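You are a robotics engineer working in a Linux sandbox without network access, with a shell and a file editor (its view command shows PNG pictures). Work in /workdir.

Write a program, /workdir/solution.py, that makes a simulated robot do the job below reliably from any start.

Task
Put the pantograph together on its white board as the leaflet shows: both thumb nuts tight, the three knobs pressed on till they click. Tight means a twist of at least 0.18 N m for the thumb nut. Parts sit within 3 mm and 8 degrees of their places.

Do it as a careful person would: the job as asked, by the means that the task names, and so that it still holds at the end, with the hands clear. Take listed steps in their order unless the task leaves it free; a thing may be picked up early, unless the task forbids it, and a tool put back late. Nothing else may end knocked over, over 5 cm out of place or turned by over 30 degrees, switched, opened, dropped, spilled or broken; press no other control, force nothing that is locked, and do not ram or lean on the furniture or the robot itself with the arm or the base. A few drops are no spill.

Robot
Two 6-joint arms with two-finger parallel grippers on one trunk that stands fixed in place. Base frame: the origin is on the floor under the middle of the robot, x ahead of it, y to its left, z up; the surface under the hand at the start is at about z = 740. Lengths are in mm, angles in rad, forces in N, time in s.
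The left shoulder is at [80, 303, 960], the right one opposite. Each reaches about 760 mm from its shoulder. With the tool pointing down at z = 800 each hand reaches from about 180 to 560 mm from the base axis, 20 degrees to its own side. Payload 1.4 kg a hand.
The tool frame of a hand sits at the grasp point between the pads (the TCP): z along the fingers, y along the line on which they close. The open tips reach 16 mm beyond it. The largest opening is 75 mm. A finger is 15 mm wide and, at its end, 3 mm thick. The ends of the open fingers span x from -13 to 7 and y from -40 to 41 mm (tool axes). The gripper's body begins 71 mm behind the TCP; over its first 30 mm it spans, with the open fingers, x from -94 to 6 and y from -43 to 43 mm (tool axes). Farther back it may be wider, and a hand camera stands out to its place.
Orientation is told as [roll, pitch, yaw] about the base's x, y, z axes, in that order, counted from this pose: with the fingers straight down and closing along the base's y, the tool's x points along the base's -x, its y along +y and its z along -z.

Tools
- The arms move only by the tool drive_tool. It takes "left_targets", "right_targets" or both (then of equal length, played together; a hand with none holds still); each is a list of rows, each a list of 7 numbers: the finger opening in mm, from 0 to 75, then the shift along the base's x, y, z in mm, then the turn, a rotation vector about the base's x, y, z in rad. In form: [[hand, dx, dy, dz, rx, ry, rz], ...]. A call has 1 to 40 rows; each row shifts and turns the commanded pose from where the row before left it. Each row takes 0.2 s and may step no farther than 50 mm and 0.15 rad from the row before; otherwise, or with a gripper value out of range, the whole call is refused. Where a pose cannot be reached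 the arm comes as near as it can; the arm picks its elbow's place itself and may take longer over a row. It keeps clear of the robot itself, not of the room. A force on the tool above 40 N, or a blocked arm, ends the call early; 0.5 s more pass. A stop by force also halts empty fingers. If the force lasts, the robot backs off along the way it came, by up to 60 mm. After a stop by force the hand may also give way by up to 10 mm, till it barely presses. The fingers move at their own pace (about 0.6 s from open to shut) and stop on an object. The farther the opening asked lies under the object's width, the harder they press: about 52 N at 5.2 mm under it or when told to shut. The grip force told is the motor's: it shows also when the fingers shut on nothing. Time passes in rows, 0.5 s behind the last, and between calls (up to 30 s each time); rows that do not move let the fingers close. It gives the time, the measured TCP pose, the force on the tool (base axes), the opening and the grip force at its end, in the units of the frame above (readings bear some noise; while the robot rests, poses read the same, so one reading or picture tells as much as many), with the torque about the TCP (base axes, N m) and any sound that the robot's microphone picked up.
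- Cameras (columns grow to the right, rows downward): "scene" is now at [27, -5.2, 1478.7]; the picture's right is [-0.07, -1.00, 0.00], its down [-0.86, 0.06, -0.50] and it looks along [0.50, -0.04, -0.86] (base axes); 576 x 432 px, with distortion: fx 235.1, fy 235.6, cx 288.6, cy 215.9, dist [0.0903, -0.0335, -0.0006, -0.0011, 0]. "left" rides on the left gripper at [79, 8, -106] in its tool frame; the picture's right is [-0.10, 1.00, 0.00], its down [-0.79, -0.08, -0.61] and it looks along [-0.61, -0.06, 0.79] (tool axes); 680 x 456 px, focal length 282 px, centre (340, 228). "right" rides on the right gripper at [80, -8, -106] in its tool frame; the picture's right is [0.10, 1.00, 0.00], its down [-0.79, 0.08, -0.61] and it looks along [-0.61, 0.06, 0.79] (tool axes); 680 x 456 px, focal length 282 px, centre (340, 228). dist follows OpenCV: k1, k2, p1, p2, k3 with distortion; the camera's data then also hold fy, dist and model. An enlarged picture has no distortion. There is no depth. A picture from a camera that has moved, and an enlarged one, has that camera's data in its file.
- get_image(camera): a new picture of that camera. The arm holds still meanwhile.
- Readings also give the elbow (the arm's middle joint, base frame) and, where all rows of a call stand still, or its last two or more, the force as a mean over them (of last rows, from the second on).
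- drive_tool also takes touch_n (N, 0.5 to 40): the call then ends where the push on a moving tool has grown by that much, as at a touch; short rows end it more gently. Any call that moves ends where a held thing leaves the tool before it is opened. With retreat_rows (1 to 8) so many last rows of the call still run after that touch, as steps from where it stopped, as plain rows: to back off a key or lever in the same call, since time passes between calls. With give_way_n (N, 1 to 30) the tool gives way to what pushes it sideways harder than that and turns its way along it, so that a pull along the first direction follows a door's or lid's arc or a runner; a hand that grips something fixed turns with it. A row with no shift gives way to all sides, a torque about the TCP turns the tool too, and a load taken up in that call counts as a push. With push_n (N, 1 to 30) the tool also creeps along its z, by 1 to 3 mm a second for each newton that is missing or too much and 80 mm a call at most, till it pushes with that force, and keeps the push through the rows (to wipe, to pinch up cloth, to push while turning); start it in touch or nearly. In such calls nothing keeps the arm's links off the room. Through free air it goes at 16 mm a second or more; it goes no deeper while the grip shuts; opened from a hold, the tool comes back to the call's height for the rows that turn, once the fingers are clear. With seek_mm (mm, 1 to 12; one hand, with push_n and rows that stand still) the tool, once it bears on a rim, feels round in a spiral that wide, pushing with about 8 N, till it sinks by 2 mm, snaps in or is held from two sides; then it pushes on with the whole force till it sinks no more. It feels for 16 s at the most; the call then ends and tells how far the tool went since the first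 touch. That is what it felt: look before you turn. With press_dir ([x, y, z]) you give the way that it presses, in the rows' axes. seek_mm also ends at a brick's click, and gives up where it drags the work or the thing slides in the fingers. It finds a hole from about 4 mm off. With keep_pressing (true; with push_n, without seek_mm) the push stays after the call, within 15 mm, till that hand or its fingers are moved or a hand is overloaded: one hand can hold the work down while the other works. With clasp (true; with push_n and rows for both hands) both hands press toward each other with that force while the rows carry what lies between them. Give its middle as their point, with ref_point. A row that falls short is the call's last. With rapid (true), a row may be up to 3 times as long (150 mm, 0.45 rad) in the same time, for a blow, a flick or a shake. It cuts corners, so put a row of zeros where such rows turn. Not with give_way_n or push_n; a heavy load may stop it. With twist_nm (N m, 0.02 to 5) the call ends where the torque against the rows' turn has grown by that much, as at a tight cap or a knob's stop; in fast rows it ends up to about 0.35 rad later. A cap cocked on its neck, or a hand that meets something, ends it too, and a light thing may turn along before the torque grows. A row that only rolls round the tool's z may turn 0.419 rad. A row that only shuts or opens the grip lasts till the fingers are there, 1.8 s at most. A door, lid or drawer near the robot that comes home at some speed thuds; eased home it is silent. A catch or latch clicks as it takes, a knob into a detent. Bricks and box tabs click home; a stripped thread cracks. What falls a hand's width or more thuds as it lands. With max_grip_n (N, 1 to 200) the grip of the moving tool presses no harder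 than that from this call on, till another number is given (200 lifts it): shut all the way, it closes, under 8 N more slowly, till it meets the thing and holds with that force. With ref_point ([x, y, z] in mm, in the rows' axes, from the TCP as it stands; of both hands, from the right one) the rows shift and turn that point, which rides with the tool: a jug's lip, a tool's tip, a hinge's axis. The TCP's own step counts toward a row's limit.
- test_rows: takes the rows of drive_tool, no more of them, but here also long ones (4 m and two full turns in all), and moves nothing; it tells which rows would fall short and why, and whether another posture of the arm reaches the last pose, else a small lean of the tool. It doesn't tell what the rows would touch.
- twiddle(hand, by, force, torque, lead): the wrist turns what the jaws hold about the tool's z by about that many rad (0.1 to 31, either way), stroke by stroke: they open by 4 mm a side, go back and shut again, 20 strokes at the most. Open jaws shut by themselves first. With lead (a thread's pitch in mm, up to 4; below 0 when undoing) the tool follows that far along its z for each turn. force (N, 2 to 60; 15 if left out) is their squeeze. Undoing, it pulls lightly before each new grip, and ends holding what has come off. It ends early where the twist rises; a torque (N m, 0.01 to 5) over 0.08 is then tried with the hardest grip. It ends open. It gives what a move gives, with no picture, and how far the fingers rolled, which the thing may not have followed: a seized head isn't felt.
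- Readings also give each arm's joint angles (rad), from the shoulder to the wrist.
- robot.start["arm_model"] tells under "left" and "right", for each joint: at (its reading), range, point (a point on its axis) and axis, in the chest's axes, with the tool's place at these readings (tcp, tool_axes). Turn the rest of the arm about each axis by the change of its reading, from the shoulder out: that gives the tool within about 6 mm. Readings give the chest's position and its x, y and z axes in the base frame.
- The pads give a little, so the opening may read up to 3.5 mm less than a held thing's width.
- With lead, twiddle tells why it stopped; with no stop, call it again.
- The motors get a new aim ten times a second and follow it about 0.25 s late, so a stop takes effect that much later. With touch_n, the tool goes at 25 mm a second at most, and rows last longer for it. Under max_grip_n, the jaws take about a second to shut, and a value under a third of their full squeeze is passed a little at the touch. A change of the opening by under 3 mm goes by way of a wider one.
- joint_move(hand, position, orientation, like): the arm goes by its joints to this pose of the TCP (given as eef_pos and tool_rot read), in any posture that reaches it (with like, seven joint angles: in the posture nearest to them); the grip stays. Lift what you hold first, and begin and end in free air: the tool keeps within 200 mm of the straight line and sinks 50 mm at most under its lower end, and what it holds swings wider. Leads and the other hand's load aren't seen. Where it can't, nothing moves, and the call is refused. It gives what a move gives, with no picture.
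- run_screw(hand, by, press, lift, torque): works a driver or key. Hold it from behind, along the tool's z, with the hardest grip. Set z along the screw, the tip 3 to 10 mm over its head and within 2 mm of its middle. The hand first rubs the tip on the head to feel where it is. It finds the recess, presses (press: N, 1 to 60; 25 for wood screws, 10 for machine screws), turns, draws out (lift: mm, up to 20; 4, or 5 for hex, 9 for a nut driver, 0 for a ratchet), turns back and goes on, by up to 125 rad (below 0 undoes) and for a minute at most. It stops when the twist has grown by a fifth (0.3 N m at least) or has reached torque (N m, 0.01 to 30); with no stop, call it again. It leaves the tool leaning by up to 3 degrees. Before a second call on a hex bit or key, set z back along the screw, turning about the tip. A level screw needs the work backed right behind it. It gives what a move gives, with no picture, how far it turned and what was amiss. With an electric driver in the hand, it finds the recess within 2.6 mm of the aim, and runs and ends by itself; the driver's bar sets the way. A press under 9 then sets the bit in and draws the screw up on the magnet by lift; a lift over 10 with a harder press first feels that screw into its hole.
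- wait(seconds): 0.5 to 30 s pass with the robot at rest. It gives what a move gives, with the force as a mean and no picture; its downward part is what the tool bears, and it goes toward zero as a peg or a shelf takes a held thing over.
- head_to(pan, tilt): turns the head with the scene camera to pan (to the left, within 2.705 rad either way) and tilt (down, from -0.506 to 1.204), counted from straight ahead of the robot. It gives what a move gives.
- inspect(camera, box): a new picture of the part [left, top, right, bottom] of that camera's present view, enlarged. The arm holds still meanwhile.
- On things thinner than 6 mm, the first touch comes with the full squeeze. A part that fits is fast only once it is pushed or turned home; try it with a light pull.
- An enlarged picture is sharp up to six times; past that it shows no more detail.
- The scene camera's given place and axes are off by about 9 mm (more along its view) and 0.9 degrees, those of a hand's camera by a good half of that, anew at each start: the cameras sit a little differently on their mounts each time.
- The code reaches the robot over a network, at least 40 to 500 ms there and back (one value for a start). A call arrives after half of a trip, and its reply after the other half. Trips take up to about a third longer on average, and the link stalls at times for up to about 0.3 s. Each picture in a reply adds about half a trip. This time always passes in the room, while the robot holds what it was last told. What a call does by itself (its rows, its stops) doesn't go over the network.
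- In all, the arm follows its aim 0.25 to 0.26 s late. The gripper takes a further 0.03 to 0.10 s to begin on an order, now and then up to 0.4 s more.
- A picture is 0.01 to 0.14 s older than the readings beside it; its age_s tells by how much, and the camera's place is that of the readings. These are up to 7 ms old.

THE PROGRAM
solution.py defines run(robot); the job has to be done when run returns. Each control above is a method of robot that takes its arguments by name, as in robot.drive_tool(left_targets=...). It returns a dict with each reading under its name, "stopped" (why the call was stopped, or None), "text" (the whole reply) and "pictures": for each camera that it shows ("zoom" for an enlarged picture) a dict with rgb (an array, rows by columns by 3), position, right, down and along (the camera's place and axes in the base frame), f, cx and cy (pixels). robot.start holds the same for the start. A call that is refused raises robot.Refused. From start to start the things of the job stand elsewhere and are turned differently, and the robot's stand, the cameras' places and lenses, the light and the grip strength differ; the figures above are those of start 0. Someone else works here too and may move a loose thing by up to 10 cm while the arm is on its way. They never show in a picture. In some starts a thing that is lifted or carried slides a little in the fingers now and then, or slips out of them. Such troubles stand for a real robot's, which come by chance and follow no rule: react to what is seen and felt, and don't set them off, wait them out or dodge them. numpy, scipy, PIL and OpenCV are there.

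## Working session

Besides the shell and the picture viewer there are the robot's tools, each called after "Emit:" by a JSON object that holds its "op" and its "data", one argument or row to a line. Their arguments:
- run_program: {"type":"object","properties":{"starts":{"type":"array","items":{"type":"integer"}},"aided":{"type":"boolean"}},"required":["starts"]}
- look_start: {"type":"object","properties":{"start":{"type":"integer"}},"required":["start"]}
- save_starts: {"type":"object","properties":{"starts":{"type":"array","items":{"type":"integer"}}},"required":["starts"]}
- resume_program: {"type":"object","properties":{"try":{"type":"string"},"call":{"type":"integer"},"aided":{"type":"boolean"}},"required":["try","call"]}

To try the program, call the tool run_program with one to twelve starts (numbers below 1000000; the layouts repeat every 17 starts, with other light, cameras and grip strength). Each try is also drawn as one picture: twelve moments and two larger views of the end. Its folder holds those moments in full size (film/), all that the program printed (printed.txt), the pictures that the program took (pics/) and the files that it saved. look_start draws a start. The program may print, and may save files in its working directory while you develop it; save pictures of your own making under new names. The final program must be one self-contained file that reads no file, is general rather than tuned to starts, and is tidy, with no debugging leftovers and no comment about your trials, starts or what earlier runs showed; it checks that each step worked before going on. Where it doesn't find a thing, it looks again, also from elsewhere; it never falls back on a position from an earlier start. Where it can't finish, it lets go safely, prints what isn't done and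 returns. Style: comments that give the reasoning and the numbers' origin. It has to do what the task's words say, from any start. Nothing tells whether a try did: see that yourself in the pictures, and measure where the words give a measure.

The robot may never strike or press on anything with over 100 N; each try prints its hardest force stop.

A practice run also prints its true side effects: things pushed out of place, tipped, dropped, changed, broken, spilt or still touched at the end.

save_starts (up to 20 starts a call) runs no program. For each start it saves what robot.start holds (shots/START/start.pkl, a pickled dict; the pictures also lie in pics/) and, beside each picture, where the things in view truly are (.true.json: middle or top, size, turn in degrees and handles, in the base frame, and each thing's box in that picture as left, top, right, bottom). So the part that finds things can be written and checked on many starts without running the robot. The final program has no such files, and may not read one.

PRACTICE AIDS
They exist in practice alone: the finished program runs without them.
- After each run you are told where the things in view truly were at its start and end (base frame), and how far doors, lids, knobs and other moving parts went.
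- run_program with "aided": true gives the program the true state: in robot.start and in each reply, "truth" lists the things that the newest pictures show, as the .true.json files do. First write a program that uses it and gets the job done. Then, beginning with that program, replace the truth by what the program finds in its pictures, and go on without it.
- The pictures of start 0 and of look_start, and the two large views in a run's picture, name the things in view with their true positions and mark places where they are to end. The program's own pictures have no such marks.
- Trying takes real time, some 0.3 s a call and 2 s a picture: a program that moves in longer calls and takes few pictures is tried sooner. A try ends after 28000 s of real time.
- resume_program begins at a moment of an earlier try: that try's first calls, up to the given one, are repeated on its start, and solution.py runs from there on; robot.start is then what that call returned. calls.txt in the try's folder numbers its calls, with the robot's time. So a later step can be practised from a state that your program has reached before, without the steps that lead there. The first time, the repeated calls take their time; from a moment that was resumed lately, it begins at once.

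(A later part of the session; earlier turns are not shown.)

```bash
cd /workdir/dev; ls -la; wc -l p*.py e7.py harness.py; cat p1_geom.py p2_solid.py
```

```text
total 9908
drwxr-xr-x 2 agent agent    4096 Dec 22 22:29 .
drwxr-xr-x 7 agent agent    4096 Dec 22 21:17 ..
-rw-r--r-- 1 agent agent     804 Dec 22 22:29 a.py
-rw-r--r-- 1 agent agent    4360 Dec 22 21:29 b0.py
-rw-r--r-- 1 agent agent    1426 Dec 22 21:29 b1.py
-rw-r--r-- 1 agent agent    1826 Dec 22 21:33 b2.py
-rw-r--r-- 1 agent agent    1865 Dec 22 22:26 cal.py
-rw-r--r-- 1 agent agent    2154 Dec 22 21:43 cams6.pkl
-rw-r--r-- 1 agent agent     866 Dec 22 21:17 e1.py
-rw-r--r-- 1 agent agent    1641 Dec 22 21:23 e2.py
-rw-r--r-- 1 agent agent    2262 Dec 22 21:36 e3.py
-rw-r--r-- 1 agent agent    1588 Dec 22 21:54 e4.py
-rw-r--r-- 1 agent agent    1145 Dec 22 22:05 e5.py
-rw-r--r-- 1 agent agent    1507 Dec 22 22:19 e6.py
-rw-r--r-- 1 agent agent    2585 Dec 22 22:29 e7.py
-rw-r--r-- 1 agent agent 4934173 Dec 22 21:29 fix5.pkl
-rw-r--r-- 1 agent agent 5036504 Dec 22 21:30 fix5b.pkl
-rw-r--r-- 1 agent agent    3304 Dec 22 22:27 g0.py
-rw-r--r-- 1 agent agent    2642 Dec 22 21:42 g1.py
-rw-r--r-- 1 agent agent    3124 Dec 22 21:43 g2.py
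-rw-r--r-- 1 agent agent    2233 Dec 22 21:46 g3.py
-rw-r--r-- 1 agent agent    2637 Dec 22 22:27 harness.py
-rw-r--r-- 1 agent agent    2853 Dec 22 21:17 lib0.py
-rw-r--r-- 1 agent agent    2702 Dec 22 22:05 p1_geom.py
-rw-r--r-- 1 agent agent    4074 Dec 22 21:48 p2_solid.py
-rw-r--r-- 1 agent agent    4381 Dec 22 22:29 p3_parts.py
-rw-r--r-- 1 agent agent   10178 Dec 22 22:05 p4_vision.py
-rw-r--r-- 1 agent agent   13389 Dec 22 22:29 p5_arm.py
-rw-r--r-- 1 agent agent    7913 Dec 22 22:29 p6_hand.py
-rw-r--r-- 1 agent agent    3439 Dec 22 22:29 p7_scene.py
-rw-r--r-- 1 agent agent    6617 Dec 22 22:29 p8_plan.py
-rw-r--r-- 1 agent agent    6823 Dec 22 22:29 p9_job.py
-rw-r--r-- 1 agent agent     939 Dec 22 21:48 t1.py
-rw-r--r-- 1 agent agent     572 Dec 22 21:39 u.py
  103 p1_geom.py
   80 p2_solid.py
   90 p3_parts.py
  194 p4_vision.py
  260 p5_arm.py
  156 p6_hand.py
   67 p7_scene.py
  108 p8_plan.py
  132 p9_job.py
   34 e7.py
   47 harness.py
 1271 total
"""Put the pantograph together on its white board, in the order of the leaflet.

The arms are soft and their readings are degrees off, while the parts fit to a millimetre. So all
is done by sight: the outlines of known shapes (board, fingers, parts) are fitted to the pictures.
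The board serves as the target on which each arm is calibrated, and as the frame of all places:
origin in the middle of its top, x away from the robot, y to the left, z up. Lengths are in mm.
"""
import copy

import cv2
import numpy as np
from scipy.spatial import ConvexHull
from scipy.spatial.transform import Rotation

cv2.setNumThreads(1)
inv = np.linalg.inv
norm = np.linalg.norm


class Trouble(Exception):
    """A step did not work; the message says what was seen or felt."""


# ---------------------------------------------------------------------------------------------
# Poses (4 x 4 matrices)
# ---------------------------------------------------------------------------------------------

DOWN = np.diag([-1.0, 1.0, -1.0])       # the tool's axes with the fingers straight down


def rot(vector):
    return cv2.Rodrigues(np.asarray(vector, float))[0]


def rotvec(R):
    return Rotation.from_matrix(R).as_rotvec()


def from_axes(*axes):
    """The rotation nearest to three rounded axes."""
    return Rotation.from_matrix(np.transpose(axes)).as_matrix()


def pose(p=(0, 0, 0), R=None):
    T = np.eye(4)
    T[:3, 3] = p
    if R is not None:
        T[:3, :3] = R
    return T


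def upright(p, yaw=0.0):
    return pose(p, rot([0, 0, yaw]))


def apply(T, points):
    return np.asarray(points, float) @ T[:3, :3].T + T[:3, 3]


def moved(T, twist):
    """T shifted by twist[:3] and turned about its own origin by twist[3:], in the world's axes."""
    return pose(T[:3, 3] + twist[:3], rot(twist[3:]) @ T[:3, :3])


def gap(T, goal):
    """The twist that takes T to goal."""
    return np.r_[goal[:3, 3] - T[:3, 3], rotvec(goal[:3, :3] @ T[:3, :3].T)]


def raised(T, height):
    return pose([0, 0, height]) @ T


def yaw_of(T):
    return np.arctan2(T[1, 0], T[0, 0])


def tilt_of(T):
    return np.arccos(np.clip(T[2, 2], -1, 1))


def wrap(angle, period=2 * np.pi):
    return (angle + period / 2) % period - period / 2


def dot(a, b):
    return (a * b).sum(-1)


def turn(axis, angle, v):
    """The vectors v turned about a unit axis (Rodrigues)."""
    c, s = np.cos(angle)[..., None], np.sin(angle)[..., None]
    return v * c + np.cross(axis, v) * s + axis * dot(axis, v)[..., None] * (1 - c)


def angle_about(axis, a, b):
    return np.arctan2(dot(axis, np.cross(a, b)), dot(a, b) - dot(axis, a) * dot(axis, b))


def unit(v):
    return v / (norm(v, axis=-1, keepdims=True) + 1e-12)


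# ---------------------------------------------------------------------------------------------
# Shapes
# ---------------------------------------------------------------------------------------------

# How a material differs from all that may lie behind it, as weights on the step of log R, G, B
# across its outline. A step of logarithms is blind to exposure and colour cast. Steel mirrors its
# surroundings, so any step counts for it.
STEP = {
    "white": (0.5, 0, 0.5), "wood": (0.3, 0, -1), "dark": (-0.3, -0.4, -0.3), "hole": (-0.6, -0.4, 0),
    "red": (1, -1, 0), "blue": (-1, 0, 1), "orange": (1, -0.5, -0.5), "brass": (0.4, 0.6, -1), "any": (0, 0, 0),
}


class Solid:
    """A convex piece of a body. Without a colour it only hides other things."""

    def __init__(self, points, colour=None, spacing=1.2):
        self.points = np.asarray(points, float)
        self.colour, self.spacing = colour, spacing
        self.centre = self.points.mean(0)
        self.radius = norm(self.points - self.centre, axis=1).max()
        hull = ConvexHull(self.points)
        self.hides = hull.volume > 0.02 * hull.area         # a mere marking hides nothing
        self.faces = hull.equations
        self.planes = np.unique(self.faces.round(3), axis=0)
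        face, corner = np.nonzero(hull.neighbors > np.arange(len(self.faces))[:, None])
        self.between = np.c_[face, hull.neighbors[face, corner]]
        self.ends = [self.points[hull.simplices[face, (corner + k) % 3]] for k in (1, 2)]

    def outline(self, eye):
        """Points of the outline seen from eye, and the outward normals of the cone of sight."""
        facing = (self.faces[:, :3] @ eye + self.faces[:, 3] > 0)[self.between]
        rim = facing[:, 0] != facing[:, 1]
        a, b = self.ends[0][rim], self.ends[1][rim]
        if not len(a):
            return a, a
        across = unit(np.cross(self.centre - eye, [0.31, 0.53, 0.79]))
        middle = (a + b) / 2 - self.centre
        order = np.argsort(np.arctan2(middle @ across, middle @ unit(np.cross(across, self.centre - eye))))
        a, b = a[order], b[order]
        length = norm(b - a, axis=1)
        end = np.cumsum(length)
        s = np.arange(self.spacing / 2, end[-1], self.spacing)
        i = np.searchsorted(end, s)
        points = b[i] + (a[i] - b[i]) * ((end[i] - s) / length[i])[:, None]
        normals = unit(np.cross(points - eye, b[i] - a[i]))
        return points, normals * np.sign(((points - self.centre) * normals).sum(1))[:, None]

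    def covers(self, points, eye):
        """Which of the points lie in or behind this solid."""
        ray = eye - points
        along = np.clip(((self.centre - points) * ray).sum(1) / (ray * ray).sum(1), 0, 1)
        near = norm(points + along[:, None] * ray - self.centre, axis=1) < self.radius
        if near.any():
            height = points[near] @ self.planes[:, :3].T + self.planes[:, 3]
            rise = ray[near] @ self.planes[:, :3].T + 1e-9
            t = -height / rise
            near[near] = np.where(rise < 0, t, 0).max(1) < np.where(rise > 0, t, 1).min(1)
        return near


def lathe(profile, colour, spacing=1.2, at=(0, 0)):
    """A turned solid from its (radius, height) pairs."""
    a = np.linspace(0, 2 * np.pi, 36, endpoint=False)
    ring = np.c_[np.cos(a), np.sin(a)] * 1.0025             # the polygon's mean radius is then 1
    return Solid(np.vstack([np.c_[ring * r + at, np.full(36, z)] for r, z in profile]), colour, spacing)


def disc(radius, z, colour, spacing=1.2, at=(0, 0)):
    """A round marking on top of a solid: its upper rim, or the mouth of a hole."""
    return lathe([(radius, z), (radius, z + 0.02)], colour, spacing, at)


def box(half_x, half_y, z0, z1, colour, spacing=1.2, at=(0, 0), bevel=0.0):
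    half = np.array([half_x, half_y, (z1 - z0) / 2])
    signs = np.array([(x, y, z) for x in (-1, 1) for y in (-1, 1) for z in (-1, 1)])
    points = np.vstack([signs * (half - bevel * (1 - axis)) for axis in np.eye(3)])
    return Solid(np.unique(points, axis=0) + [*at, (z0 + z1) / 2], colour, spacing)
```

```bash
cd /workdir/dev; cat p3_parts.py p4_vision.py
```

```text
# The sizes of the kit and of the gripper are measured ones (outlines fitted to close pictures).
TABLE = -14.0                           # the board is 14 thick
STEP_X, STEP_Y = 94.43, 77.82           # from one joint of the pantograph to the next
HOLE_PITCH = np.hypot(STEP_X, STEP_Y)
JOINT = {name: np.array([-88.05 + i * STEP_X, j * STEP_Y]) for name, i, j in [
    ("anchor", 0, 2), ("near", 0, 0), ("lead", 0, -2), ("left", 1, 1), ("right", 1, -1), ("far", 2, 0)]}
POCKETS = ("far", "left", "right", "near")
FOOT_TOP, BAR_THICK = 20.0, 9.0
LOWER_TOP, UPPER_TOP = FOOT_TOP + BAR_THICK, FOOT_TOP + 2 * BAR_THICK


def pin(z0, z1, tip, at=(0, 0)):
    """A steel pin, 8 thick, that tapers to the radius tip."""
    return [lathe([(4, z0), (4, z1 - 2.8), (2.6 + 0.35 * tip, z1 - 1.4), (tip, z1)], "any", at=at),
            disc(tip, z1, "any", at=at)]


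def foot(colour, height, tip):
    return [box(11, 11, 0, FOOT_TOP, colour, 0.8, bevel=0.55)] + pin(FOOT_TOP, height, tip)


def knob(radius, colour):
    return [lathe([(radius, 0), (radius, 15.7), (0.85 * radius, 17.4), (0.5 * radius, 17.9), (0.1, 18)], colour, 0.6)]


def bar(holes):
    return ([box(holes[-1] + 13.8, 10, 0, BAR_THICK, "orange", 2.0, bevel=0.2)]
            + [disc(4.6, BAR_THICK, "hole", 0.8, (x, 0)) for x in holes])


BOARD = ([box(135, 195, -0.02, 0, "white", 4)]
         + [box(16.6, 16.6, 0, 5.6, "wood", 2, JOINT[name]) for name in POCKETS]
         + [lathe([(15.8, 0), (15.8, 5.2)], "dark", 2, JOINT["anchor"]),
            lathe([(10.8, 5.2), (10.8, FOOT_TOP)], "dark", 2, JOINT["anchor"])]
         + pin(FOOT_TOP, 40, 2.4, JOINT["anchor"]))

SHAPE = {
    "pivot foot": foot("red", 49, 2.4),
    "threaded foot": foot("blue", 50, 3.0),
    "long bar": bar([-HOLE_PITCH, 0, HOLE_PITCH]),
    "short bar": bar([-HOLE_PITCH / 2, HOLE_PITCH / 2]),
    "thumb nut": [lathe([(12.6, 4.5), (13.2, 5.3), (13.2, 15.2), (12.3, 16)], "brass"),
                  disc(12.3, 16, "any", 0.8), disc(4.25, 16, "hole", 0.6)],
    "pivot knob": knob(10, "red"),
    "anchor knob": knob(13.5, "dark"),
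    "lead holder": [lathe([(1, 0), (4, 8), (4, 38)], "any"), lathe([(8, 38), (8, 58)], "any"),
                    disc(8, 58, "any", 0.8)] + pin(58, 71, 2.4),
    "ring weight": [lathe([(13, 0), (13, 10)], "any"), disc(13, 10, "any", 0.8), disc(4.5, 10, "any", 0.6)],
    "holder block": [box(20, 20, 0, 44, "orange", 2.0, bevel=0.3)],
    # An A3 sheet that leans back by 30 degrees, as a flight of steps; its origin is on its lower edge.
    "leaflet": [box(5, 212, 0, 5 + 1.73 * (x + 5), None, at=(x, 0)) for x in range(0, 160, 10)],
}
SHEET = [Solid([(x + dx, y, z) for x, z in [(0, 3), (149, 260)] for y in (-210, 210) for dx in (0, 1)], "white", 8)]


class Thing:
    """A thing on the table, with its pose T; placed tells that it is part of the pantograph by now."""

    def __init__(self, kind, T):
        self.kind, self.T, self.solids, self.placed = kind, T, SHAPE[kind], False
        self.points = np.vstack([solid.points for solid in self.solids])
        self.middle = (self.points.min(0) + self.points.max(0)) / 2

    @property
    def centre(self):
        return apply(self.T, self.middle)


def finger(side, y=0.0):
    """One finger in the tool's frame: a blade with a straight front edge that thickens toward its root."""
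    sections = []
    for z, front, thick in [(16, 4.3, 1.7), (15.5, 5.5, 2.1), (14, 6.1, 2.2), (6, 6.2, 3.6), (-2, 6.3, 4.9),
                            (-10, 6.4, 6.5), (-18, 6.5, 8.6), (-28, 6.6, 12.5), (-40, 7, 18), (-63, 7, 30)]:
        inner, back = 0.037 * (16 - z) - 0.1, -6 - 0.87 * (16 - z)
        sections.append([(x, side * (y + t), z) for x in (front, back) for t in (inner, thick)])
    return [Solid(np.vstack(sections[a:b + 1]), "dark" if b < 8 else None, 0.8)
            for a, b in [(0, 3), (3, 4), (4, 5), (5, 6), (6, 7), (7, 8), (8, 9)]]


FINGERS = {side: finger(side) for side in (-1, 1)}
PALM = [box(52, 56, -120, -59, None, at=(-43, 0))]
CAMERA_CASE = Solid([(x, y, z) for x, z in [(91, -97), (106, -117), (82, -135), (67, -115)] for y in (-25, 25)])
HULL = np.vstack([PALM[0].points, CAMERA_CASE.points, [(x, y, 16) for x in (-6, 6) for y in (-20, 20)]])


def gripper(T, width):
    """The gripper as bodies that hide things."""
    return [(PALM, T)] + [(FINGERS[side], T @ pose([0, side * width / 2, 0])) for side in (-1, 1)]


# ---------------------------------------------------------------------------------------------
# Fitting shapes to pictures
# ---------------------------------------------------------------------------------------------

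class Picture:
    """A picture without distortion, with the pose of its camera (x right, y down, z ahead)."""

    def __init__(self, data, camera):
        self.rgb, self.f, self.camera = data["rgb"], data["f"], camera
        self.centre = np.array([data["cx"], data["cy"]]) - 0.5      # pixels' middles are whole numbers
        self.size = np.array(self.rgb.shape[1::-1])

    def placed(self, camera):
        """The same picture with its camera given in another frame."""
        other = copy.copy(self)
        other.camera = camera
        return other

    def project(self, points):
        """Pixels and depths of points."""
        local = (points - self.camera[:3, 3]) @ self.camera[:3, :3]
        return local[..., :2] / np.maximum(local[..., 2:], 1) * self.f + self.centre, local[..., 2]

    def holds(self, points, margin=4):
        pixels, depth = self.project(points)
        return (depth > 20) & (pixels > margin).all(-1) & (pixels < self.size - 1 - margin).all(-1)

    def on_plane(self, pixels, z):
        """Where the rays through these pixels reach the height z."""
        rays = np.c_[(pixels - self.centre) / self.f, np.ones(len(pixels))] @ self.camera[:3, :3].T
        return self.camera[:3, 3] + rays * ((z - self.camera[2, 3]) / rays[:, 2:])

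    def blurred(self, sigma):
        return cv2.GaussianBlur(self.rgb.astype(np.float32), (0, 0), sigma)


def told_camera(data):
    """The pose of a camera in the base frame, as the robot tells it."""
    return pose(data["position"], from_axes(data["right"], data["down"], data["along"]))


def sample(image, pixels):
    return cv2.remap(image, pixels.astype(np.float32), None, cv2.INTER_LINEAR, borderMode=cv2.BORDER_REPLICATE)


def hidden(points, eye, bodies):
    """Which points cannot be seen from eye for the bodies, given as (solids, pose) pairs."""
    covered = np.zeros(len(points), bool)
    for solids, T in bodies:
        back = inv(T)
        local, local_eye = apply(back, points), apply(back, eye)
        for solid in solids:
            if solid.hides:
                covered |= solid.covers(local, local_eye)
    return covered


class Edges:
    """The outline of a body that one picture should show."""

    def __init__(self, picture, solids, T, others):
        self.picture = picture
        eye = picture.camera[:3, 3]
        local_eye = apply(inv(T), eye)
        drawn = [solid for solid in solids if solid.colour]
        outlines = [solid.outline(local_eye) for solid in drawn]
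        points, normals = (np.vstack(column) for column in zip(*outlines))
        colours = np.repeat([solid.colour for solid in drawn], [len(o[0]) for o in outlines])
        keep = picture.holds(apply(T, points))
        points, normals, colours = points[keep], normals[keep], colours[keep]
        world, outward = apply(T, points), normals @ T[:3, :3].T
        ahead = unit(eye - world)
        # An edge counts if no other piece of the body hides it, no other body comes within 2 px
        # of it, and no piece of the same colour lies behind it.
        margin = outward * (0.3 + 2 * picture.project(world)[1] / picture.f)[:, None]
        beside = np.vstack([world + margin + 2.5 * ahead, world - margin + 2.5 * ahead])
        lost = hidden(world + 0.1 * outward + 0.6 * ahead, eye, [(solids, T)])
        lost |= hidden(beside, eye, others).reshape(2, -1).any(0)
        dark = colours == "dark"
        lost[dark] |= hidden((world + 0.5 * outward - 100 * ahead)[dark], eye,
                             [([solid for solid in drawn if solid.colour == "dark"], T)])
        self.points, self.normals = points[~lost], normals[~lost]
        self.steps = np.array([STEP[colour] for colour in colours[~lost]], np.float32)

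    def linear(self, T):
        """Pixels, their outward directions, and how far a twist of T moves them that way."""
        world, normals = apply(T, self.points), self.normals @ T[:3, :3].T
        pixels, depth = self.picture.project(world)
        line = (normals @ self.picture.camera[:3, :3])[:, :2]
        gain = normals * (self.picture.f / np.maximum(depth * norm(line, axis=1), 1))[:, None]
        return pixels, unit(line), np.c_[gain, np.cross(world - T[:3, 3], gain)]

    @staticmethod
    def contrast(inside, outside, steps):
        step = np.log((inside + 12) / (outside + 12))       # 12 grey levels keep dark noise down
        return np.where(steps.any(-1), (step * steps).sum(-1), 0.5 * norm(step, axis=-1))

    def rate(self, T, twists, reach):
        """For each twist of T, how well the colours reach px to both sides of the outline agree."""
        some = slice(None, None, len(self.points) // 120 + 1)
        outward = self.linear(T)[1][some] * reach
        turns = Rotation.from_rotvec(twists[:, 3:]).as_matrix() @ T[:3, :3]
        world = self.points[some] @ turns.transpose(0, 2, 1) + (T[:3, 3] + twists[:, :3])[:, None]
        pixels = self.picture.project(world)[0]
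        image = self.picture.blurred(min(reach / 2, 3))
        contrast = self.contrast(sample(image, pixels - outward), sample(image, pixels + outward), self.steps[some])
        return np.tanh(contrast / 0.35).clip(-0.2, 1).mean(1) * len(self.points)

    def search(self, T, reach):
        """For each point the offset (px) of the best edge within reach, its worth (0 to 1), its row of gains."""
        pixels, outward, gains = self.linear(T)
        s = np.arange(-int(reach) - 3, int(reach) + 4)
        lines = pixels[:, None] + outward[:, None] * s[None, :, None]
        along = (outward[:, ::-1] * [1.5, -1.5])[:, None]
        image = self.picture.blurred(0.7)
        profile = sum(sample(image, lines + k * along) for k in (-1, 0, 1)) / 3
        slope = norm(profile[:, 2:] - profile[:, :-2], axis=2)
        before, here, after = slope[:, :-2], slope[:, 1:-1], slope[:, 2:]
        contrast = self.contrast(profile[:, :-4], profile[:, 4:], self.steps[:, None])
        worth = np.tanh(np.maximum(contrast - 0.03, 0) / 0.15) * (here >= before) * (here > after)
        offset = s[2:-2] + 0.5 * (before - after) / np.minimum(before - 2 * here + after, -1e-6)
        best = (worth * np.exp(-0.5 * (s[2:-2] / reach) ** 2)).argmax(1)
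        rows = np.arange(len(best))
        return offset[rows, best] * (worth[rows, best] > 0), worth[rows, best], gains


class Fit:
    """The pose T of a body, fitted to pictures.

    guess is trusted as far as spread says: standard deviations of a twist, or a matrix whose
    columns are such twists. others are the bodies that may hide it. support is the share of its
    visible outline on which an edge was found, count the number of points of that outline, and
    doubt the standard deviations that remain.
    """

    def __init__(self, pictures, solids, guess, spread, others=()):
        self.spread = np.diag(spread) if np.ndim(spread) == 1 else spread
        self.T, self.guess, self.support, self.count = guess, guess, 0.0, 0
        self.doubt = norm(self.spread, axis=1)
        self.x = np.zeros(self.spread.shape[1])             # the answer in units of the spread
        for stage in (self.roughly, self.finely, self.finely):
            edges = [Edges(picture, solids, self.T, others) for picture in pictures]
            self.edges = [e for e in edges if len(e.points)]
            if sum(len(e.points) for e in self.edges) < 12:
                self.support = 0.0
                break
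            stage()

    def take(self, x):
        self.x, self.T = x, moved(self.guess, self.spread @ x)

    def roughly(self):
        """Draw poses at random, ever closer round the best ones, till they agree to a pixel or two."""
        random = np.random.default_rng(0)
        gains = np.vstack([e.linear(self.guess)[2] for e in self.edges]) @ self.spread
        best, scatter = np.zeros((1, len(self.x))), np.eye(len(self.x)) * 1.2
        for _ in range(7):
            blur = np.sqrt(((gains @ scatter) ** 2).sum(1).mean())
            if blur < 1.2:
                break
            draws = best[random.integers(len(best), size=500)] + random.normal(size=(500, len(self.x))) @ scatter.T
            draws = np.vstack([best, draws])
            reach = np.clip(blur / 3, 1.5, 20)
            score = sum(e.rate(self.guess, draws @ self.spread.T, reach) for e in self.edges) / len(gains)
            best = draws[np.argsort(0.002 * (draws ** 2).sum(1) - score)[:14]]
            scatter = np.linalg.cholesky(0.5 * np.cov(best.T) + 0.04 * scatter @ scatter.T)
        self.take(best[0])

    def finely(self):
        """Robust least squares on the nearest edges."""
        for reach in (5, 2.5) if self.count == 0 else (2.5,):
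            offset, worth, gains = (np.concatenate(c) for c in zip(*(e.search(self.T, reach) for e in self.edges)))
            # The shapes are true to about 0.1 mm, an edge is found to about 0.3 px.
            noise = np.hypot(0.3, 0.1 * norm(gains[:, :3], axis=1))
            A, step = gains @ self.spread, np.zeros(len(self.x))
            for width in (reach / 2, reach / 4, 0, 0):
                miss = (offset - A @ step) / np.maximum(width, noise)
                weight = worth / (1 + miss ** 2) / (2 * noise) ** 2     # neighbours err alike: count one in four
                normal = A.T @ (A * weight[:, None]) + np.eye(len(step))
                step = np.linalg.solve(normal, A.T @ (weight * offset) - self.x)
            self.take(self.x + step)
        self.found = (worth > 0.15) & (abs(offset - A @ step) < 2.5 * noise)
        self.support, self.count = self.found.mean(), len(offset)
        self.covariance = self.spread @ inv(normal) @ self.spread.T
        self.doubt = np.sqrt(np.diag(self.covariance))


def spread_about(T, frame, deviations):
    """The spread of T if it shifts along and turns about the axes of another frame."""
    axes = frame[:3, :3]
    lever = np.cross(axes.T, T[:3, 3] - frame[:3, 3]).T
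    return np.block([[axes, lever], [np.zeros((3, 3)), axes]]) * deviations
```

```bash
cd /workdir/dev; cat p5_arm.py
```

```text
# ---------------------------------------------------------------------------------------------
# An arm
# ---------------------------------------------------------------------------------------------

PINCH = 10.0                            # things are held this far beyond the TCP, 6 from the tips
JOINTS = [0, 1, 3, 4, 5, 6]             # the readings list a seventh joint that these arms lack
STIFFNESS = np.array([80, 80, 80, 10, 10, 10.0])        # N m per rad: the told torque over the lag
LAG = np.array([4, 12, 5, 5, 5, 6]) / 1000              # rad by which friction holds a joint back
QUIVER = np.array([20, 36, -30, 22, 20, 22]) / 1000     # rad that surely break a joint loose
# How far the readings may be off: the joints' zeros (rad), their give under the arm's weight
# (rad per N m), the fingers on the wrist (mm, rad), and the base as seen from the board (mm).
ERROR_SIZES = np.r_[0.02, 0.025, 0.025, 0.06, 0.06, 0.06, 0, 0.001, 0.001, 0.006, 0.006, 0,
                    [1.5] * 3, [0.008] * 3, 15, 15, 4]
USUAL_GIVE = np.array([0, 1.3, 0.8, 11, 11, 0]) / 1000
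PLAY = np.array([2, 1, 1, 2, 2.5, 2.5]) / 1000          # rad of a joint that no model foretells


class Chain:
    """The kinematics of an arm as the robot tells them, in the base frame."""

    def __init__(self, start, side):
        model = start["arm_model"][side]
        chest = pose(start["chest position"], from_axes(*start["chest axes"]))
        self.at, self.limits, points, axes = (np.array(model[key])[JOINTS] for key in ("at", "range", "point", "axis"))
        self.points, self.axes = apply(chest, points), unit(axes) @ chest[:3, :3].T
        self.tool = chest @ pose(model["tcp"], from_axes(*model["tool_axes"]))
        self.upper, self.fore = np.diff(self.points[1:4], axis=0)
        self.bend = angle_about(self.axes[2], self.upper, self.fore)
        self.limits[2, 0] = self.at[2] - self.bend + 0.3        # a straighter arm does not come to rest

    def forward(self, q):
        """The tool's pose, its Jacobian, and the torques of the arm's weight (guessed masses)."""
        T, points, axes = np.eye(4), np.zeros((6, 3)), np.zeros((6, 3))
        for i, (point, axis) in enumerate(zip(self.points, self.axes)):
            points[i], axes[i] = apply(T, point), T[:3, :3] @ axis
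            R = rot(axis * (q[i] - self.at[i]))
            T = T @ pose(point - R @ point, R)
        T = T @ self.tool
        centres = np.vstack([(points[:-1] + points[1:]) / 2, apply(T, [-35, 0, -100])])
        levers = np.triu([[0, 1.3, 1.0, 0.45, 0.4, 0.7]] * 6)[..., None] * (centres - points[:, None])
        load = dot(axes, np.cross(levers.sum(1), [0, 0, -9.81e-3]))
        return T, np.vstack([np.cross(axes, T[:3, 3] - points).T, axes.T]), load

    def inverse(self, T):
        """The joint angles for one pose or an array of them.

        The first joint swings a plane in which the next three bend, and the last two axes cross
        in it. Beyond the reach the elbow comes out straight, which is outside its limits.
        """
        p, (up, pitch, _, _, side, roll) = self.points, self.axes
        move = T @ inv(self.tool)
        R = move[..., :3, :3]
        wrist = p[5] + roll * dot(roll, p[4] - p[5])
        goal = R @ wrist + move[..., :3, 3] - p[0]
        swing = angle_about(up, wrist - p[0], goal)
        goal, new_roll, rolled_side = (turn(up, -swing, v) for v in (goal, R @ roll, R @ side))
        new_side = unit(np.cross(pitch, new_roll)) * np.sign(dot(side, np.cross(pitch, roll)))
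        nod = angle_about(pitch, side, new_side)
        span = goal + p[0] - turn(pitch, nod, wrist - p[3]) - p[1]
        a, b = norm(self.upper), norm(self.fore)
        elbow = np.arccos(np.clip((dot(span, span) - a * a - b * b) / (2 * a * b), -1, 1)) - self.bend
        shoulder = angle_about(pitch, self.upper + turn(pitch, elbow, self.fore), span)
        return self.at + np.stack([swing, shoulder, elbow, nod - shoulder - elbow,
                                   angle_about(new_side, turn(pitch, nod, roll), new_roll),
                                   angle_about(new_roll, new_side, rolled_side)], -1)

    def margin(self, q):
        """How far the joints are from their nearest limit."""
        return np.minimum(q - self.limits[:, 0], self.limits[:, 1] - q).min(-1)


class Arm:
    """An arm that learns from sightings where its fingers truly are, and brings them to a pose."""

    def __init__(self, robot, side):
        self.robot, self.side, self.chain = robot, side, Chain(robot.start, side)
        self.sightings, self.opening = [], 75.0
        self.told_base = np.eye(4)
        self.set_errors(np.zeros(len(ERROR_SIZES)))
        self.take_over(robot.start)

    # The model of the errors

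    def set_errors(self, errors):
        self.errors = errors
        self.forget_place()
        self.zeros, give, shift, twist, stand = np.split(errors * ERROR_SIZES, [6, 12, 15, 18])
        self.give, self.tip, self.base = give + USUAL_GIVE, pose(shift, rot(twist)), pose(stand) @ self.told_base

    def forget_place(self):
        """Drop the corrections (of the joints, of the position) that hold only where they were seen."""
        self.local, self.drift = np.zeros(6), np.zeros(3)

    def model(self, q):
        """The true pose at the readings q, and its derivatives by the errors (the Jacobian first)."""
        load = self.chain.forward(q + self.zeros)[2]
        T, jacobian, _ = self.chain.forward(q + self.zeros + self.give * load + self.local)
        T = pose(self.drift) @ self.base @ T @ self.tip
        jacobian = np.kron(np.eye(2), self.base[:3, :3]) @ jacobian
        return T, np.c_[jacobian, jacobian * load, np.kron(np.eye(2), T[:3, :3]), np.eye(6, 3)]

    def refit(self, rounds):
        """Least squares of the errors on all sightings; once there are enough, odd ones count less."""
        self.forget_place()
        for _ in range(rounds):
            normal, pull = np.eye(len(self.errors)), -self.errors
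            for q, T, blur in self.sightings:
                expected, slopes = self.model(q)
                play = slopes[:, :6] * PLAY
                miss, weight, A = gap(expected, T), inv(blur + play @ play.T), slopes * ERROR_SIZES
                if len(self.sightings) > 6:
                    weight = weight / (1 + miss @ weight @ miss / 25)
                normal, pull = normal + A.T @ weight @ A, pull + A.T @ weight @ miss
            self.set_errors(self.errors + np.linalg.solve(normal, pull))

    def learn(self, seen, covariance):
        """Take in that the fingers are now seen at this pose."""
        self.sightings.append((self.q, seen, covariance))
        self.refit(3 if len(self.sightings) < 6 else 1)
        # What the model still misses here is put down to the joints, till the arm travels on.
        expected, slopes = self.model(self.q)
        play = slopes[:, :6] * 2 * PLAY
        self.local = 2 * PLAY * (play.T @ np.linalg.solve(covariance + play @ play.T, gap(expected, seen)))

    def roughly(self, T):
        """The readings for one true pose or an array of them, but for the give."""
        return self.chain.inverse(inv(pose(self.drift) @ self.base) @ T @ inv(self.tip)) - self.zeros

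    def margin(self, T):
        return self.chain.margin(self.roughly(T))

    def joints_for(self, T):
        q = self.roughly(T)
        if self.chain.margin(q) < -0.08:
            raise Trouble(f"the {self.side} arm cannot reach {T[:3, 3].round()}")
        for _ in range(2):
            now, slopes = self.model(q)
            q = q + np.linalg.solve(slopes[:, :6], gap(now, T))
        return q.clip(self.chain.limits[:, 0] + 0.005, self.chain.limits[:, 1] - 0.005)

    # Readings

    def reading(self, name):
        return np.array(self.reply[f"{self.side}_{name}"])

    @property
    def q(self):
        return self.reading("joint angles")[JOINTS]

    @property
    def T(self):
        return self.model(self.q)[0]

    def take_over(self, reply):
        """Go on from a reply after which the commanded pose is the measured one."""
        self.reply = reply
        self.command = self.chain.forward(self.q)[0]

    # Moves

    def drive(self, aims, **options):
        """Send the joints through these aims, one a row. Returns whether nothing stopped them."""
        rows = []
        for q in aims:
            command = self.chain.forward(q)[0]
            step, self.command = gap(self.command, command), command
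            pieces = int(max(norm(step[:3]) / 49, norm(step[3:]) / 0.148)) + 1      # a row's limits
            rows += [[float(self.opening), *(step / pieces).tolist()]] * pieces
        for first in range(0, len(rows), 40):
            self.reply = self.robot.drive_tool(**{f"{self.side}_targets": rows[first:first + 40]}, **options)
            if self.reply["stopped"]:
                self.take_over(self.reply)
                return False
        return True

    @property
    def aim(self):
        return self.chain.inverse(self.command)

    def lead(self, q, way):
        """What to add to the aims so that friction does not bend a move of the fingers along way."""
        rates = np.linalg.solve(self.model(q)[1][:, :6], np.r_[unit(np.asarray(way, float)), 0, 0, 0])
        return LAG * np.tanh(rates / 0.001)

    def bearing_down(self, q, force):
        """What to add to the aims so that the soft joints press straight down, and not sideways."""
        T, slopes = self.model(q)
        down = np.array([0, 0, -force / 1000])
        return np.r_[down, np.cross(PINCH * T[:3, 2], down)] @ slopes[:, :6] / STIFFNESS

    def rise(self, height):
        """Go straight up."""
        start, count = self.T, int(height / 5) + 2
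        aims = [self.joints_for(raised(start, z)) for z in np.linspace(0, height, count)]
        self.drive(aims + self.lead(self.q, [0, 0, 1]))

    def settle(self, q, within=None, tries=4, way=()):
        """Come to rest at the joint angles q, in free air.

        Friction stops the joints millimetres short. A quiver that dies away leaves each near the
        middle of its dead band, and what then remains is taken to be an offset of the command.
        The shoulder, which bears the whole arm, stays the least sure. It mostly moves the fingers
        up and down, which lower() sees to, so its share of the miss is not counted.
        """
        for _ in range(tries):
            if not self.drive([*way, *(q + QUIVER * (-1) ** k * (1 - k / 13) for k in range(14))]):
                raise Trouble(f"the {self.side} arm met something: {self.reply['stopped']}")
            way, miss = (), self.aside(q)
            self.command = self.chain.forward(q + 0.6 * (self.q - q))[0]
            if abs(miss[2]) < 6 and (within is None or norm(miss * [1, 1, 0, 30, 30, 80]) < within):
                break

    def aside(self, q):
        """How far the fingers are from their pose at q: in height, and sideways once the shoulder has made that good."""
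        jacobian = self.model(q)[1][:, :6]
        miss = jacobian @ (self.q - q)
        return miss - jacobian[:, 1] * [1, 1, 0, 1, 1, 1] * miss[2] / jacobian[2, 1]

    def hover(self, entry, height):
        """The joint angles from which the shoulder alone swings the fingers down to entry."""
        q = self.joints_for(entry)
        return q + np.eye(6)[1] * height / self.model(q)[1][2, 1]

    def lower(self, goal, force=2.0, entry=None, shake=0.0, within=0.8):
        """Go down to goal in short steps, bearing down with at most that force; returns the height left.

        Above the height entry, if given, only the shoulder moves, as in hover(). shake is the share
        of a quiver that keeps a part from sticking on its pin.
        """
        lever = -self.model(self.q)[1][2, 1]
        spare = 0.6 * LAG[1]        # the shoulder may need this much more before anything is touched
        extra, left = 0.0, self.T[2, 3] - goal[2, 3]
        while left > within and extra < spare + force * lever / 1000 / STIFFNESS[1]:
            floor = entry if entry is not None and left > entry else 0
            height = max(0, min(left - 3, max(floor + 6, left - 15)))
            if entry is not None and left > entry:
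                aim = self.hover(raised(goal, entry), height - entry) + np.eye(6)[1] * LAG[1]
            else:
                aim = self.joints_for(raised(goal, height))
                aim += self.lead(aim, [0, 0, -1])
            aim += self.bearing_down(aim, max(extra - spare, 0) * 1000 * STIFFNESS[1] / lever)
            aim[1] += min(extra, spare)
            aims = np.linspace(self.aim, aim, int((left - height) / 3) + (6 if shake else 3))[1:]
            aims[:-1] += shake * QUIVER * (-1) ** np.arange(len(aims) - 1)[:, None]
            if not self.drive(aims):
                break
            left = self.T[2, 3] - goal[2, 3]
            extra += np.clip(0.8 * (left - height) / lever, -0.008, 0.008) + 0.002 * (left - height > 0.5)
        return self.T[2, 3] - goal[2, 3]

    def relax(self):
        """Stop pressing on whatever the hand touches."""
        self.drive(np.linspace(self.aim, self.q, 4)[1:])

    def grip(self, opening):
        """Move the fingers; a row of nothing else lasts till they are there."""
        self.opening = opening
        self.reply = self.robot.drive_tool(**{f"{self.side}_targets": [[float(opening), 0, 0, 0, 0, 0, 0]] * 2})
```

```bash
cd /workdir/dev; cat p6_hand.py p7_scene.py
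```

```text
# ---------------------------------------------------------------------------------------------
# A hand with its camera
# ---------------------------------------------------------------------------------------------

SAFE = 82.0             # 10 mm above the tallest thing, the lead holder in its bar
BACK = 105.0            # farther back than this the leaflet may be in the way


def tool_at(p, yaw=0.0, lean=0.0):
    """A tool pose that closes level; it leans about that line, the fingers pointing outward."""
    return pose(p, rot([0, 0, yaw]) @ rot([0, -lean, 0]) @ DOWN)


def around(low, high, heights=(TABLE, 60)):
    """The corners of a region."""
    return np.array([(x, y, z) for x in (low[0], high[0]) for y in (low[1], high[1]) for z in heights], float)


def enlarge(robot, name, view, points):
    """A new picture of the part of a camera's view in which the points lie."""
    pixels = view.project(points)[0]
    half = view.size / 2 * np.clip((np.ptp(pixels, axis=0) / view.size).max(), 1 / 6, 1)
    middle = np.clip((pixels.min(0) + pixels.max(0)) / 2, half, view.size - half)
    reply = robot.inspect(camera=name, box=np.r_[middle - half, middle + half].round().astype(int).tolist())
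    return Picture(reply["pictures"]["zoom"], view.camera)


class Hand(Arm):
    def __init__(self, robot, side, things):
        super().__init__(robot, side)
        self.things, self.held, self.in_hand = things, None, None
        self.outward = 1 if side == "left" else -1
        self.mount = self.told_mount = inv(self.command) @ told_camera(robot.start["pictures"][side])
        self.parked = False

    @property
    def width(self):
        return float(self.reading("width"))

    def bearing(self, p):
        """The direction from the shoulder to p."""
        way = p[:2] - apply(self.base, self.chain.points[0])[:2]
        return np.arctan2(way[1], way[0])

    def bodies(self, but=None):
        """All that may hide something from this hand's camera."""
        if self.held:
            self.held.T = self.T @ self.in_hand
        return gripper(self.T, self.width) + [(thing.solids, thing.T) for thing in self.things if thing is not but]

    # Looking

    def view(self):
        """A picture of the hand's camera, taken anew if the arm has swayed since its last reading."""
        for _ in range(4):
            data = self.robot.get_image(camera=self.side)["pictures"][self.side]
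            if norm(gap(self.chain.forward(self.q)[0] @ self.told_mount, told_camera(data))[:3]) < 1.8:
                break
            self.drive([self.aim] * 3)
        return Picture(data, self.T @ self.mount)

    def close_up(self, view, thing, T, margin):
        """The view, and an enlarged one of the thing at the pose T."""
        low, high = thing.points.min(0) - margin, thing.points.max(0) + margin
        if "bar" in thing.kind:     # only the piece before the fingers is near enough to tell more
            middle = apply(inv(T) @ self.T, [20, 0, PINCH])[0]
            low[0], high[0] = middle - 35, middle + 35
        return [view, enlarge(self.robot, self.side, view, apply(T, around(low, high, (low[2], high[2]))))]

    def fix(self, view):
        """Correct the arm and the view by the board in it. Returns whether the board was seen."""
        doubt = np.repeat([4, 0.012], 3) * (1 + 4 / (1 + len(self.sightings) / 2))
        fit = Fit([view], BOARD, np.eye(4), spread_about(np.eye(4), view.camera, doubt), self.bodies())
        good = fit.support > 0.6 and fit.count > 60
        if good:
            seen = inv(fit.T) @ view.camera @ inv(self.mount)
            carry = spread_about(seen, np.eye(4), np.ones(6))
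            self.learn(seen, carry @ fit.covariance @ carry.T + np.diag(np.repeat([0.15, 0.001], 3) ** 2))
            view.camera = self.T @ self.mount
        return good

    def find_mount(self, views):
        """Where the camera sits on the hand, from the open fingers in its pictures."""
        fingers = finger(-1, self.width / 2) + finger(1, self.width / 2)
        spread = spread_about(np.eye(4), self.mount, [4, 4, 6, 0.005, 0.005, 0.005])
        fits = [Fit([view.placed(self.mount)], fingers, np.eye(4), spread) for view in views]
        best = sorted(fits, key=lambda fit: -fit.support)[:3]
        return inv(moved(np.eye(4), np.median([gap(np.eye(4), fit.T) for fit in best], 0))) @ self.mount

    def calibrate(self):
        """Look at the board from poses that between them bend every joint both ways."""
        views = []
        for x, y, z, roll, lean in [(0, 60, 150, 0, 0.2), (-30, 80, 110, -1.4, 0), (-20, 110, 110, 1.4, 0),
                                    (20, 0, 110, 0.9, 0.45), (40, -50, 110, 0, 0.5), (-20, -20, 110, -0.9, 0.45)]:
            p = np.array([x, y * self.outward, z])
            self.travel(self.lenient(tool_at(p, self.bearing(p) + roll * self.outward, lean), 0.25))
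            views.append(self.view())
            self.fix(views[-1])
        if len(self.sightings) < 4:
            raise Trouble(f"the {self.side} hand's camera does not find the board")
        mount = self.find_mount(views)
        change, self.mount = self.mount @ inv(mount), mount
        self.sightings = [(q, T @ change, blur) for q, T, blur in self.sightings]
        self.refit(4)

    # Travelling

    def lenient(self, T, margin=0.02):
        """T, leaning outward by as little as it takes to reach it."""
        axis = rot([0, 0, self.bearing(T[:3, 3])]) @ [0, -1, 0]
        options = np.array([pose(T[:3, 3], rot(axis * lean) @ T[:3, :3]) for lean in np.arange(0, 0.9, 0.015)])
        return options[np.minimum(self.margin(options), margin).argmax()]

    def aloft(self, T):
        """T, raised till the gripper and what it holds pass over everything."""
        points = HULL if not self.held else np.vstack([HULL, apply(self.in_hand, self.held.points)])
        return raised(T, max(0, SAFE - apply(T, points)[:, 2].min()))

    def doorway(self, p):
        """The point in front of the leaflet from which the arm reaches straight out to p."""
        bearing = self.bearing(p)
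        return p - max(p[0] - BACK, 0) * np.array([1, np.tan(bearing), 0])

    def way_to(self, goal):
        """Joint angles that lead up, across and down to goal, starting and ending each leg gently."""
        self.forget_place()
        start, q0, q1 = self.T, self.q, self.joints_for(goal)
        up, over = self.aloft(start)[:3, 3], self.aloft(goal)[:3, 3]
        corners = np.array([up, self.doorway(up), self.doorway(over), over] if norm(over - up) > 40 else [up, over])
        marks = np.r_[0, np.cumsum(norm(np.diff(corners, axis=0), axis=1))]

        def shares(rows):
            return (1 - np.cos(np.linspace(0, np.pi, int(rows) + 2)[1:])) / 2

        poses = [raised(start, s * (up[2] - start[2, 3])) for s in shares((up[2] - start[2, 3]) / 20)]
        for s in shares(max(marks[-1] / 28, abs(q1 - q0).max() / 0.09)):
            p = [np.interp(s * marks[-1], marks, column) for column in corners.T]
            poses.append(self.aloft(pose(p, self.model(q0 + s * (q1 - q0))[0][:3, :3])))
        poses += [raised(goal, (1 - s) * (over[2] - goal[2, 3])) for s in shares((over[2] - goal[2, 3]) / 15)]
        return [self.joints_for(self.lenient(T)) for T in poses]

    def travel(self, goal):
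        self.parked, way = False, self.way_to(goal)
        self.settle(way[-1], way=way)

    def shift(self, q, within=None):
        """A short move through free air."""
        rows = int(norm(gap(self.T, self.model(q)[0]) * [1, 1, 1, 200, 200, 200]) / 15) + 2
        self.settle(q, within, way=np.linspace(self.aim, q, rows)[1:])

    def park(self):
        """Go beside the shoulder, out of the head camera's view and of the other arm's way."""
        if not self.parked:
            self.parked = self.drive(self.way_to(self.told_base @ tool_at([220, 540 * self.outward, 930], self.outward)))


# ---------------------------------------------------------------------------------------------
# Finding things with the head camera
# ---------------------------------------------------------------------------------------------

TABLE_HEIGHT = 740.0                    # in the base frame, as the task tells it


class TopView:
    """A picture redrawn as seen from above, true for what lies at the height z."""

    def __init__(self, picture, z, low, high, cell):
        xs, ys = (np.arange(a, b, cell) for a, b in zip(low, high))
        self.cell, self.places = cell, np.stack(np.meshgrid(xs, ys, [z], indexing="ij"), -1)[:, :, 0]
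        self.seen = picture.holds(self.places, 1)
        self.colour = np.log(sample(picture.blurred(0.8), picture.project(self.places)[0]) + 12)

    def rectangles(self, feature, half, yaws, border):
        """Poses at which the feature fills a rectangle and not its border, with their scores, best first."""
        reach = int((norm(half) + border) / self.cell) + 1
        offsets = np.stack(np.meshgrid(*[np.arange(-reach, reach + 1) * self.cell] * 2, indexing="ij"), -1)
        scores = []
        for yaw in yaws:
            outside = (abs(offsets @ rot([0, 0, yaw])[:2, :2]) - half).max(-1)
            inner, rim = outside < 0, (outside >= 0) & (outside < border)
            scores.append(cv2.filter2D(np.float32(feature * self.seen), -1, inner / inner.sum() - rim / rim.sum(),
                                       borderType=cv2.BORDER_CONSTANT))
        score, best = np.max(scores, 0), np.argmax(scores, 0)
        while score.max() > 0:
            at = np.unravel_index(score.argmax(), score.shape)
            T = upright(self.places[at], yaws[best[at]])
            yield T, score[at]
            score[(abs(apply(inv(T), self.places)[..., :2]) < np.add(half, border)).all(-1)] = 0


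class Head:
    """The scene camera, once it has found the board."""

    def __init__(self, robot):
        self.robot = robot
        for pan, tilt in [(0, 1.05), (0.3, 0.95), (-0.3, 0.95), (0, 1.2)]:
            robot.head_to(pan=pan, tilt=tilt)
            if self.find_board():
                return
        raise Trouble("the board is not to be seen")

    def find_board(self):
        data = self.robot.get_image(camera="scene")["pictures"]["scene"]
        told = told_camera(data)
        view = Picture(data, raised(told, TABLE - TABLE_HEIGHT))
        low, high = (100, -480), (800, 480)                 # where the arms can work
        top = TopView(enlarge(self.robot, "scene", view, around(low, high)), 0, low, high, 5)
        pale = top.colour.min(-1)
        pale = np.clip(pale - np.median(pale[top.seen]), 0, 1)
        for _, (guess, _) in zip(range(3), top.rectangles(pale, (135, 195), np.radians(np.arange(-90, 90, 3)), 25)):
            close = enlarge(self.robot, "scene", view, apply(guess, around((-165, -225), (165, 225))))
            fit = max((Fit([close], BOARD, guess @ upright([0, 0, 0], yaw), [6, 6, 10, 0.015, 0.015, 0.03])
                       for yaw in (0, np.pi)), key=lambda fit: fit.support)
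            if fit.support > 0.7:
                self.view = view.placed(inv(fit.T) @ view.camera)
                self.base = inv(upright([*guess[:2, 3], TABLE_HEIGHT - TABLE], yaw_of(fit.T)))
                return True
        return False

    def enlarge(self, low, high):
        return enlarge(self.robot, "scene", self.view, around(low, high))
```

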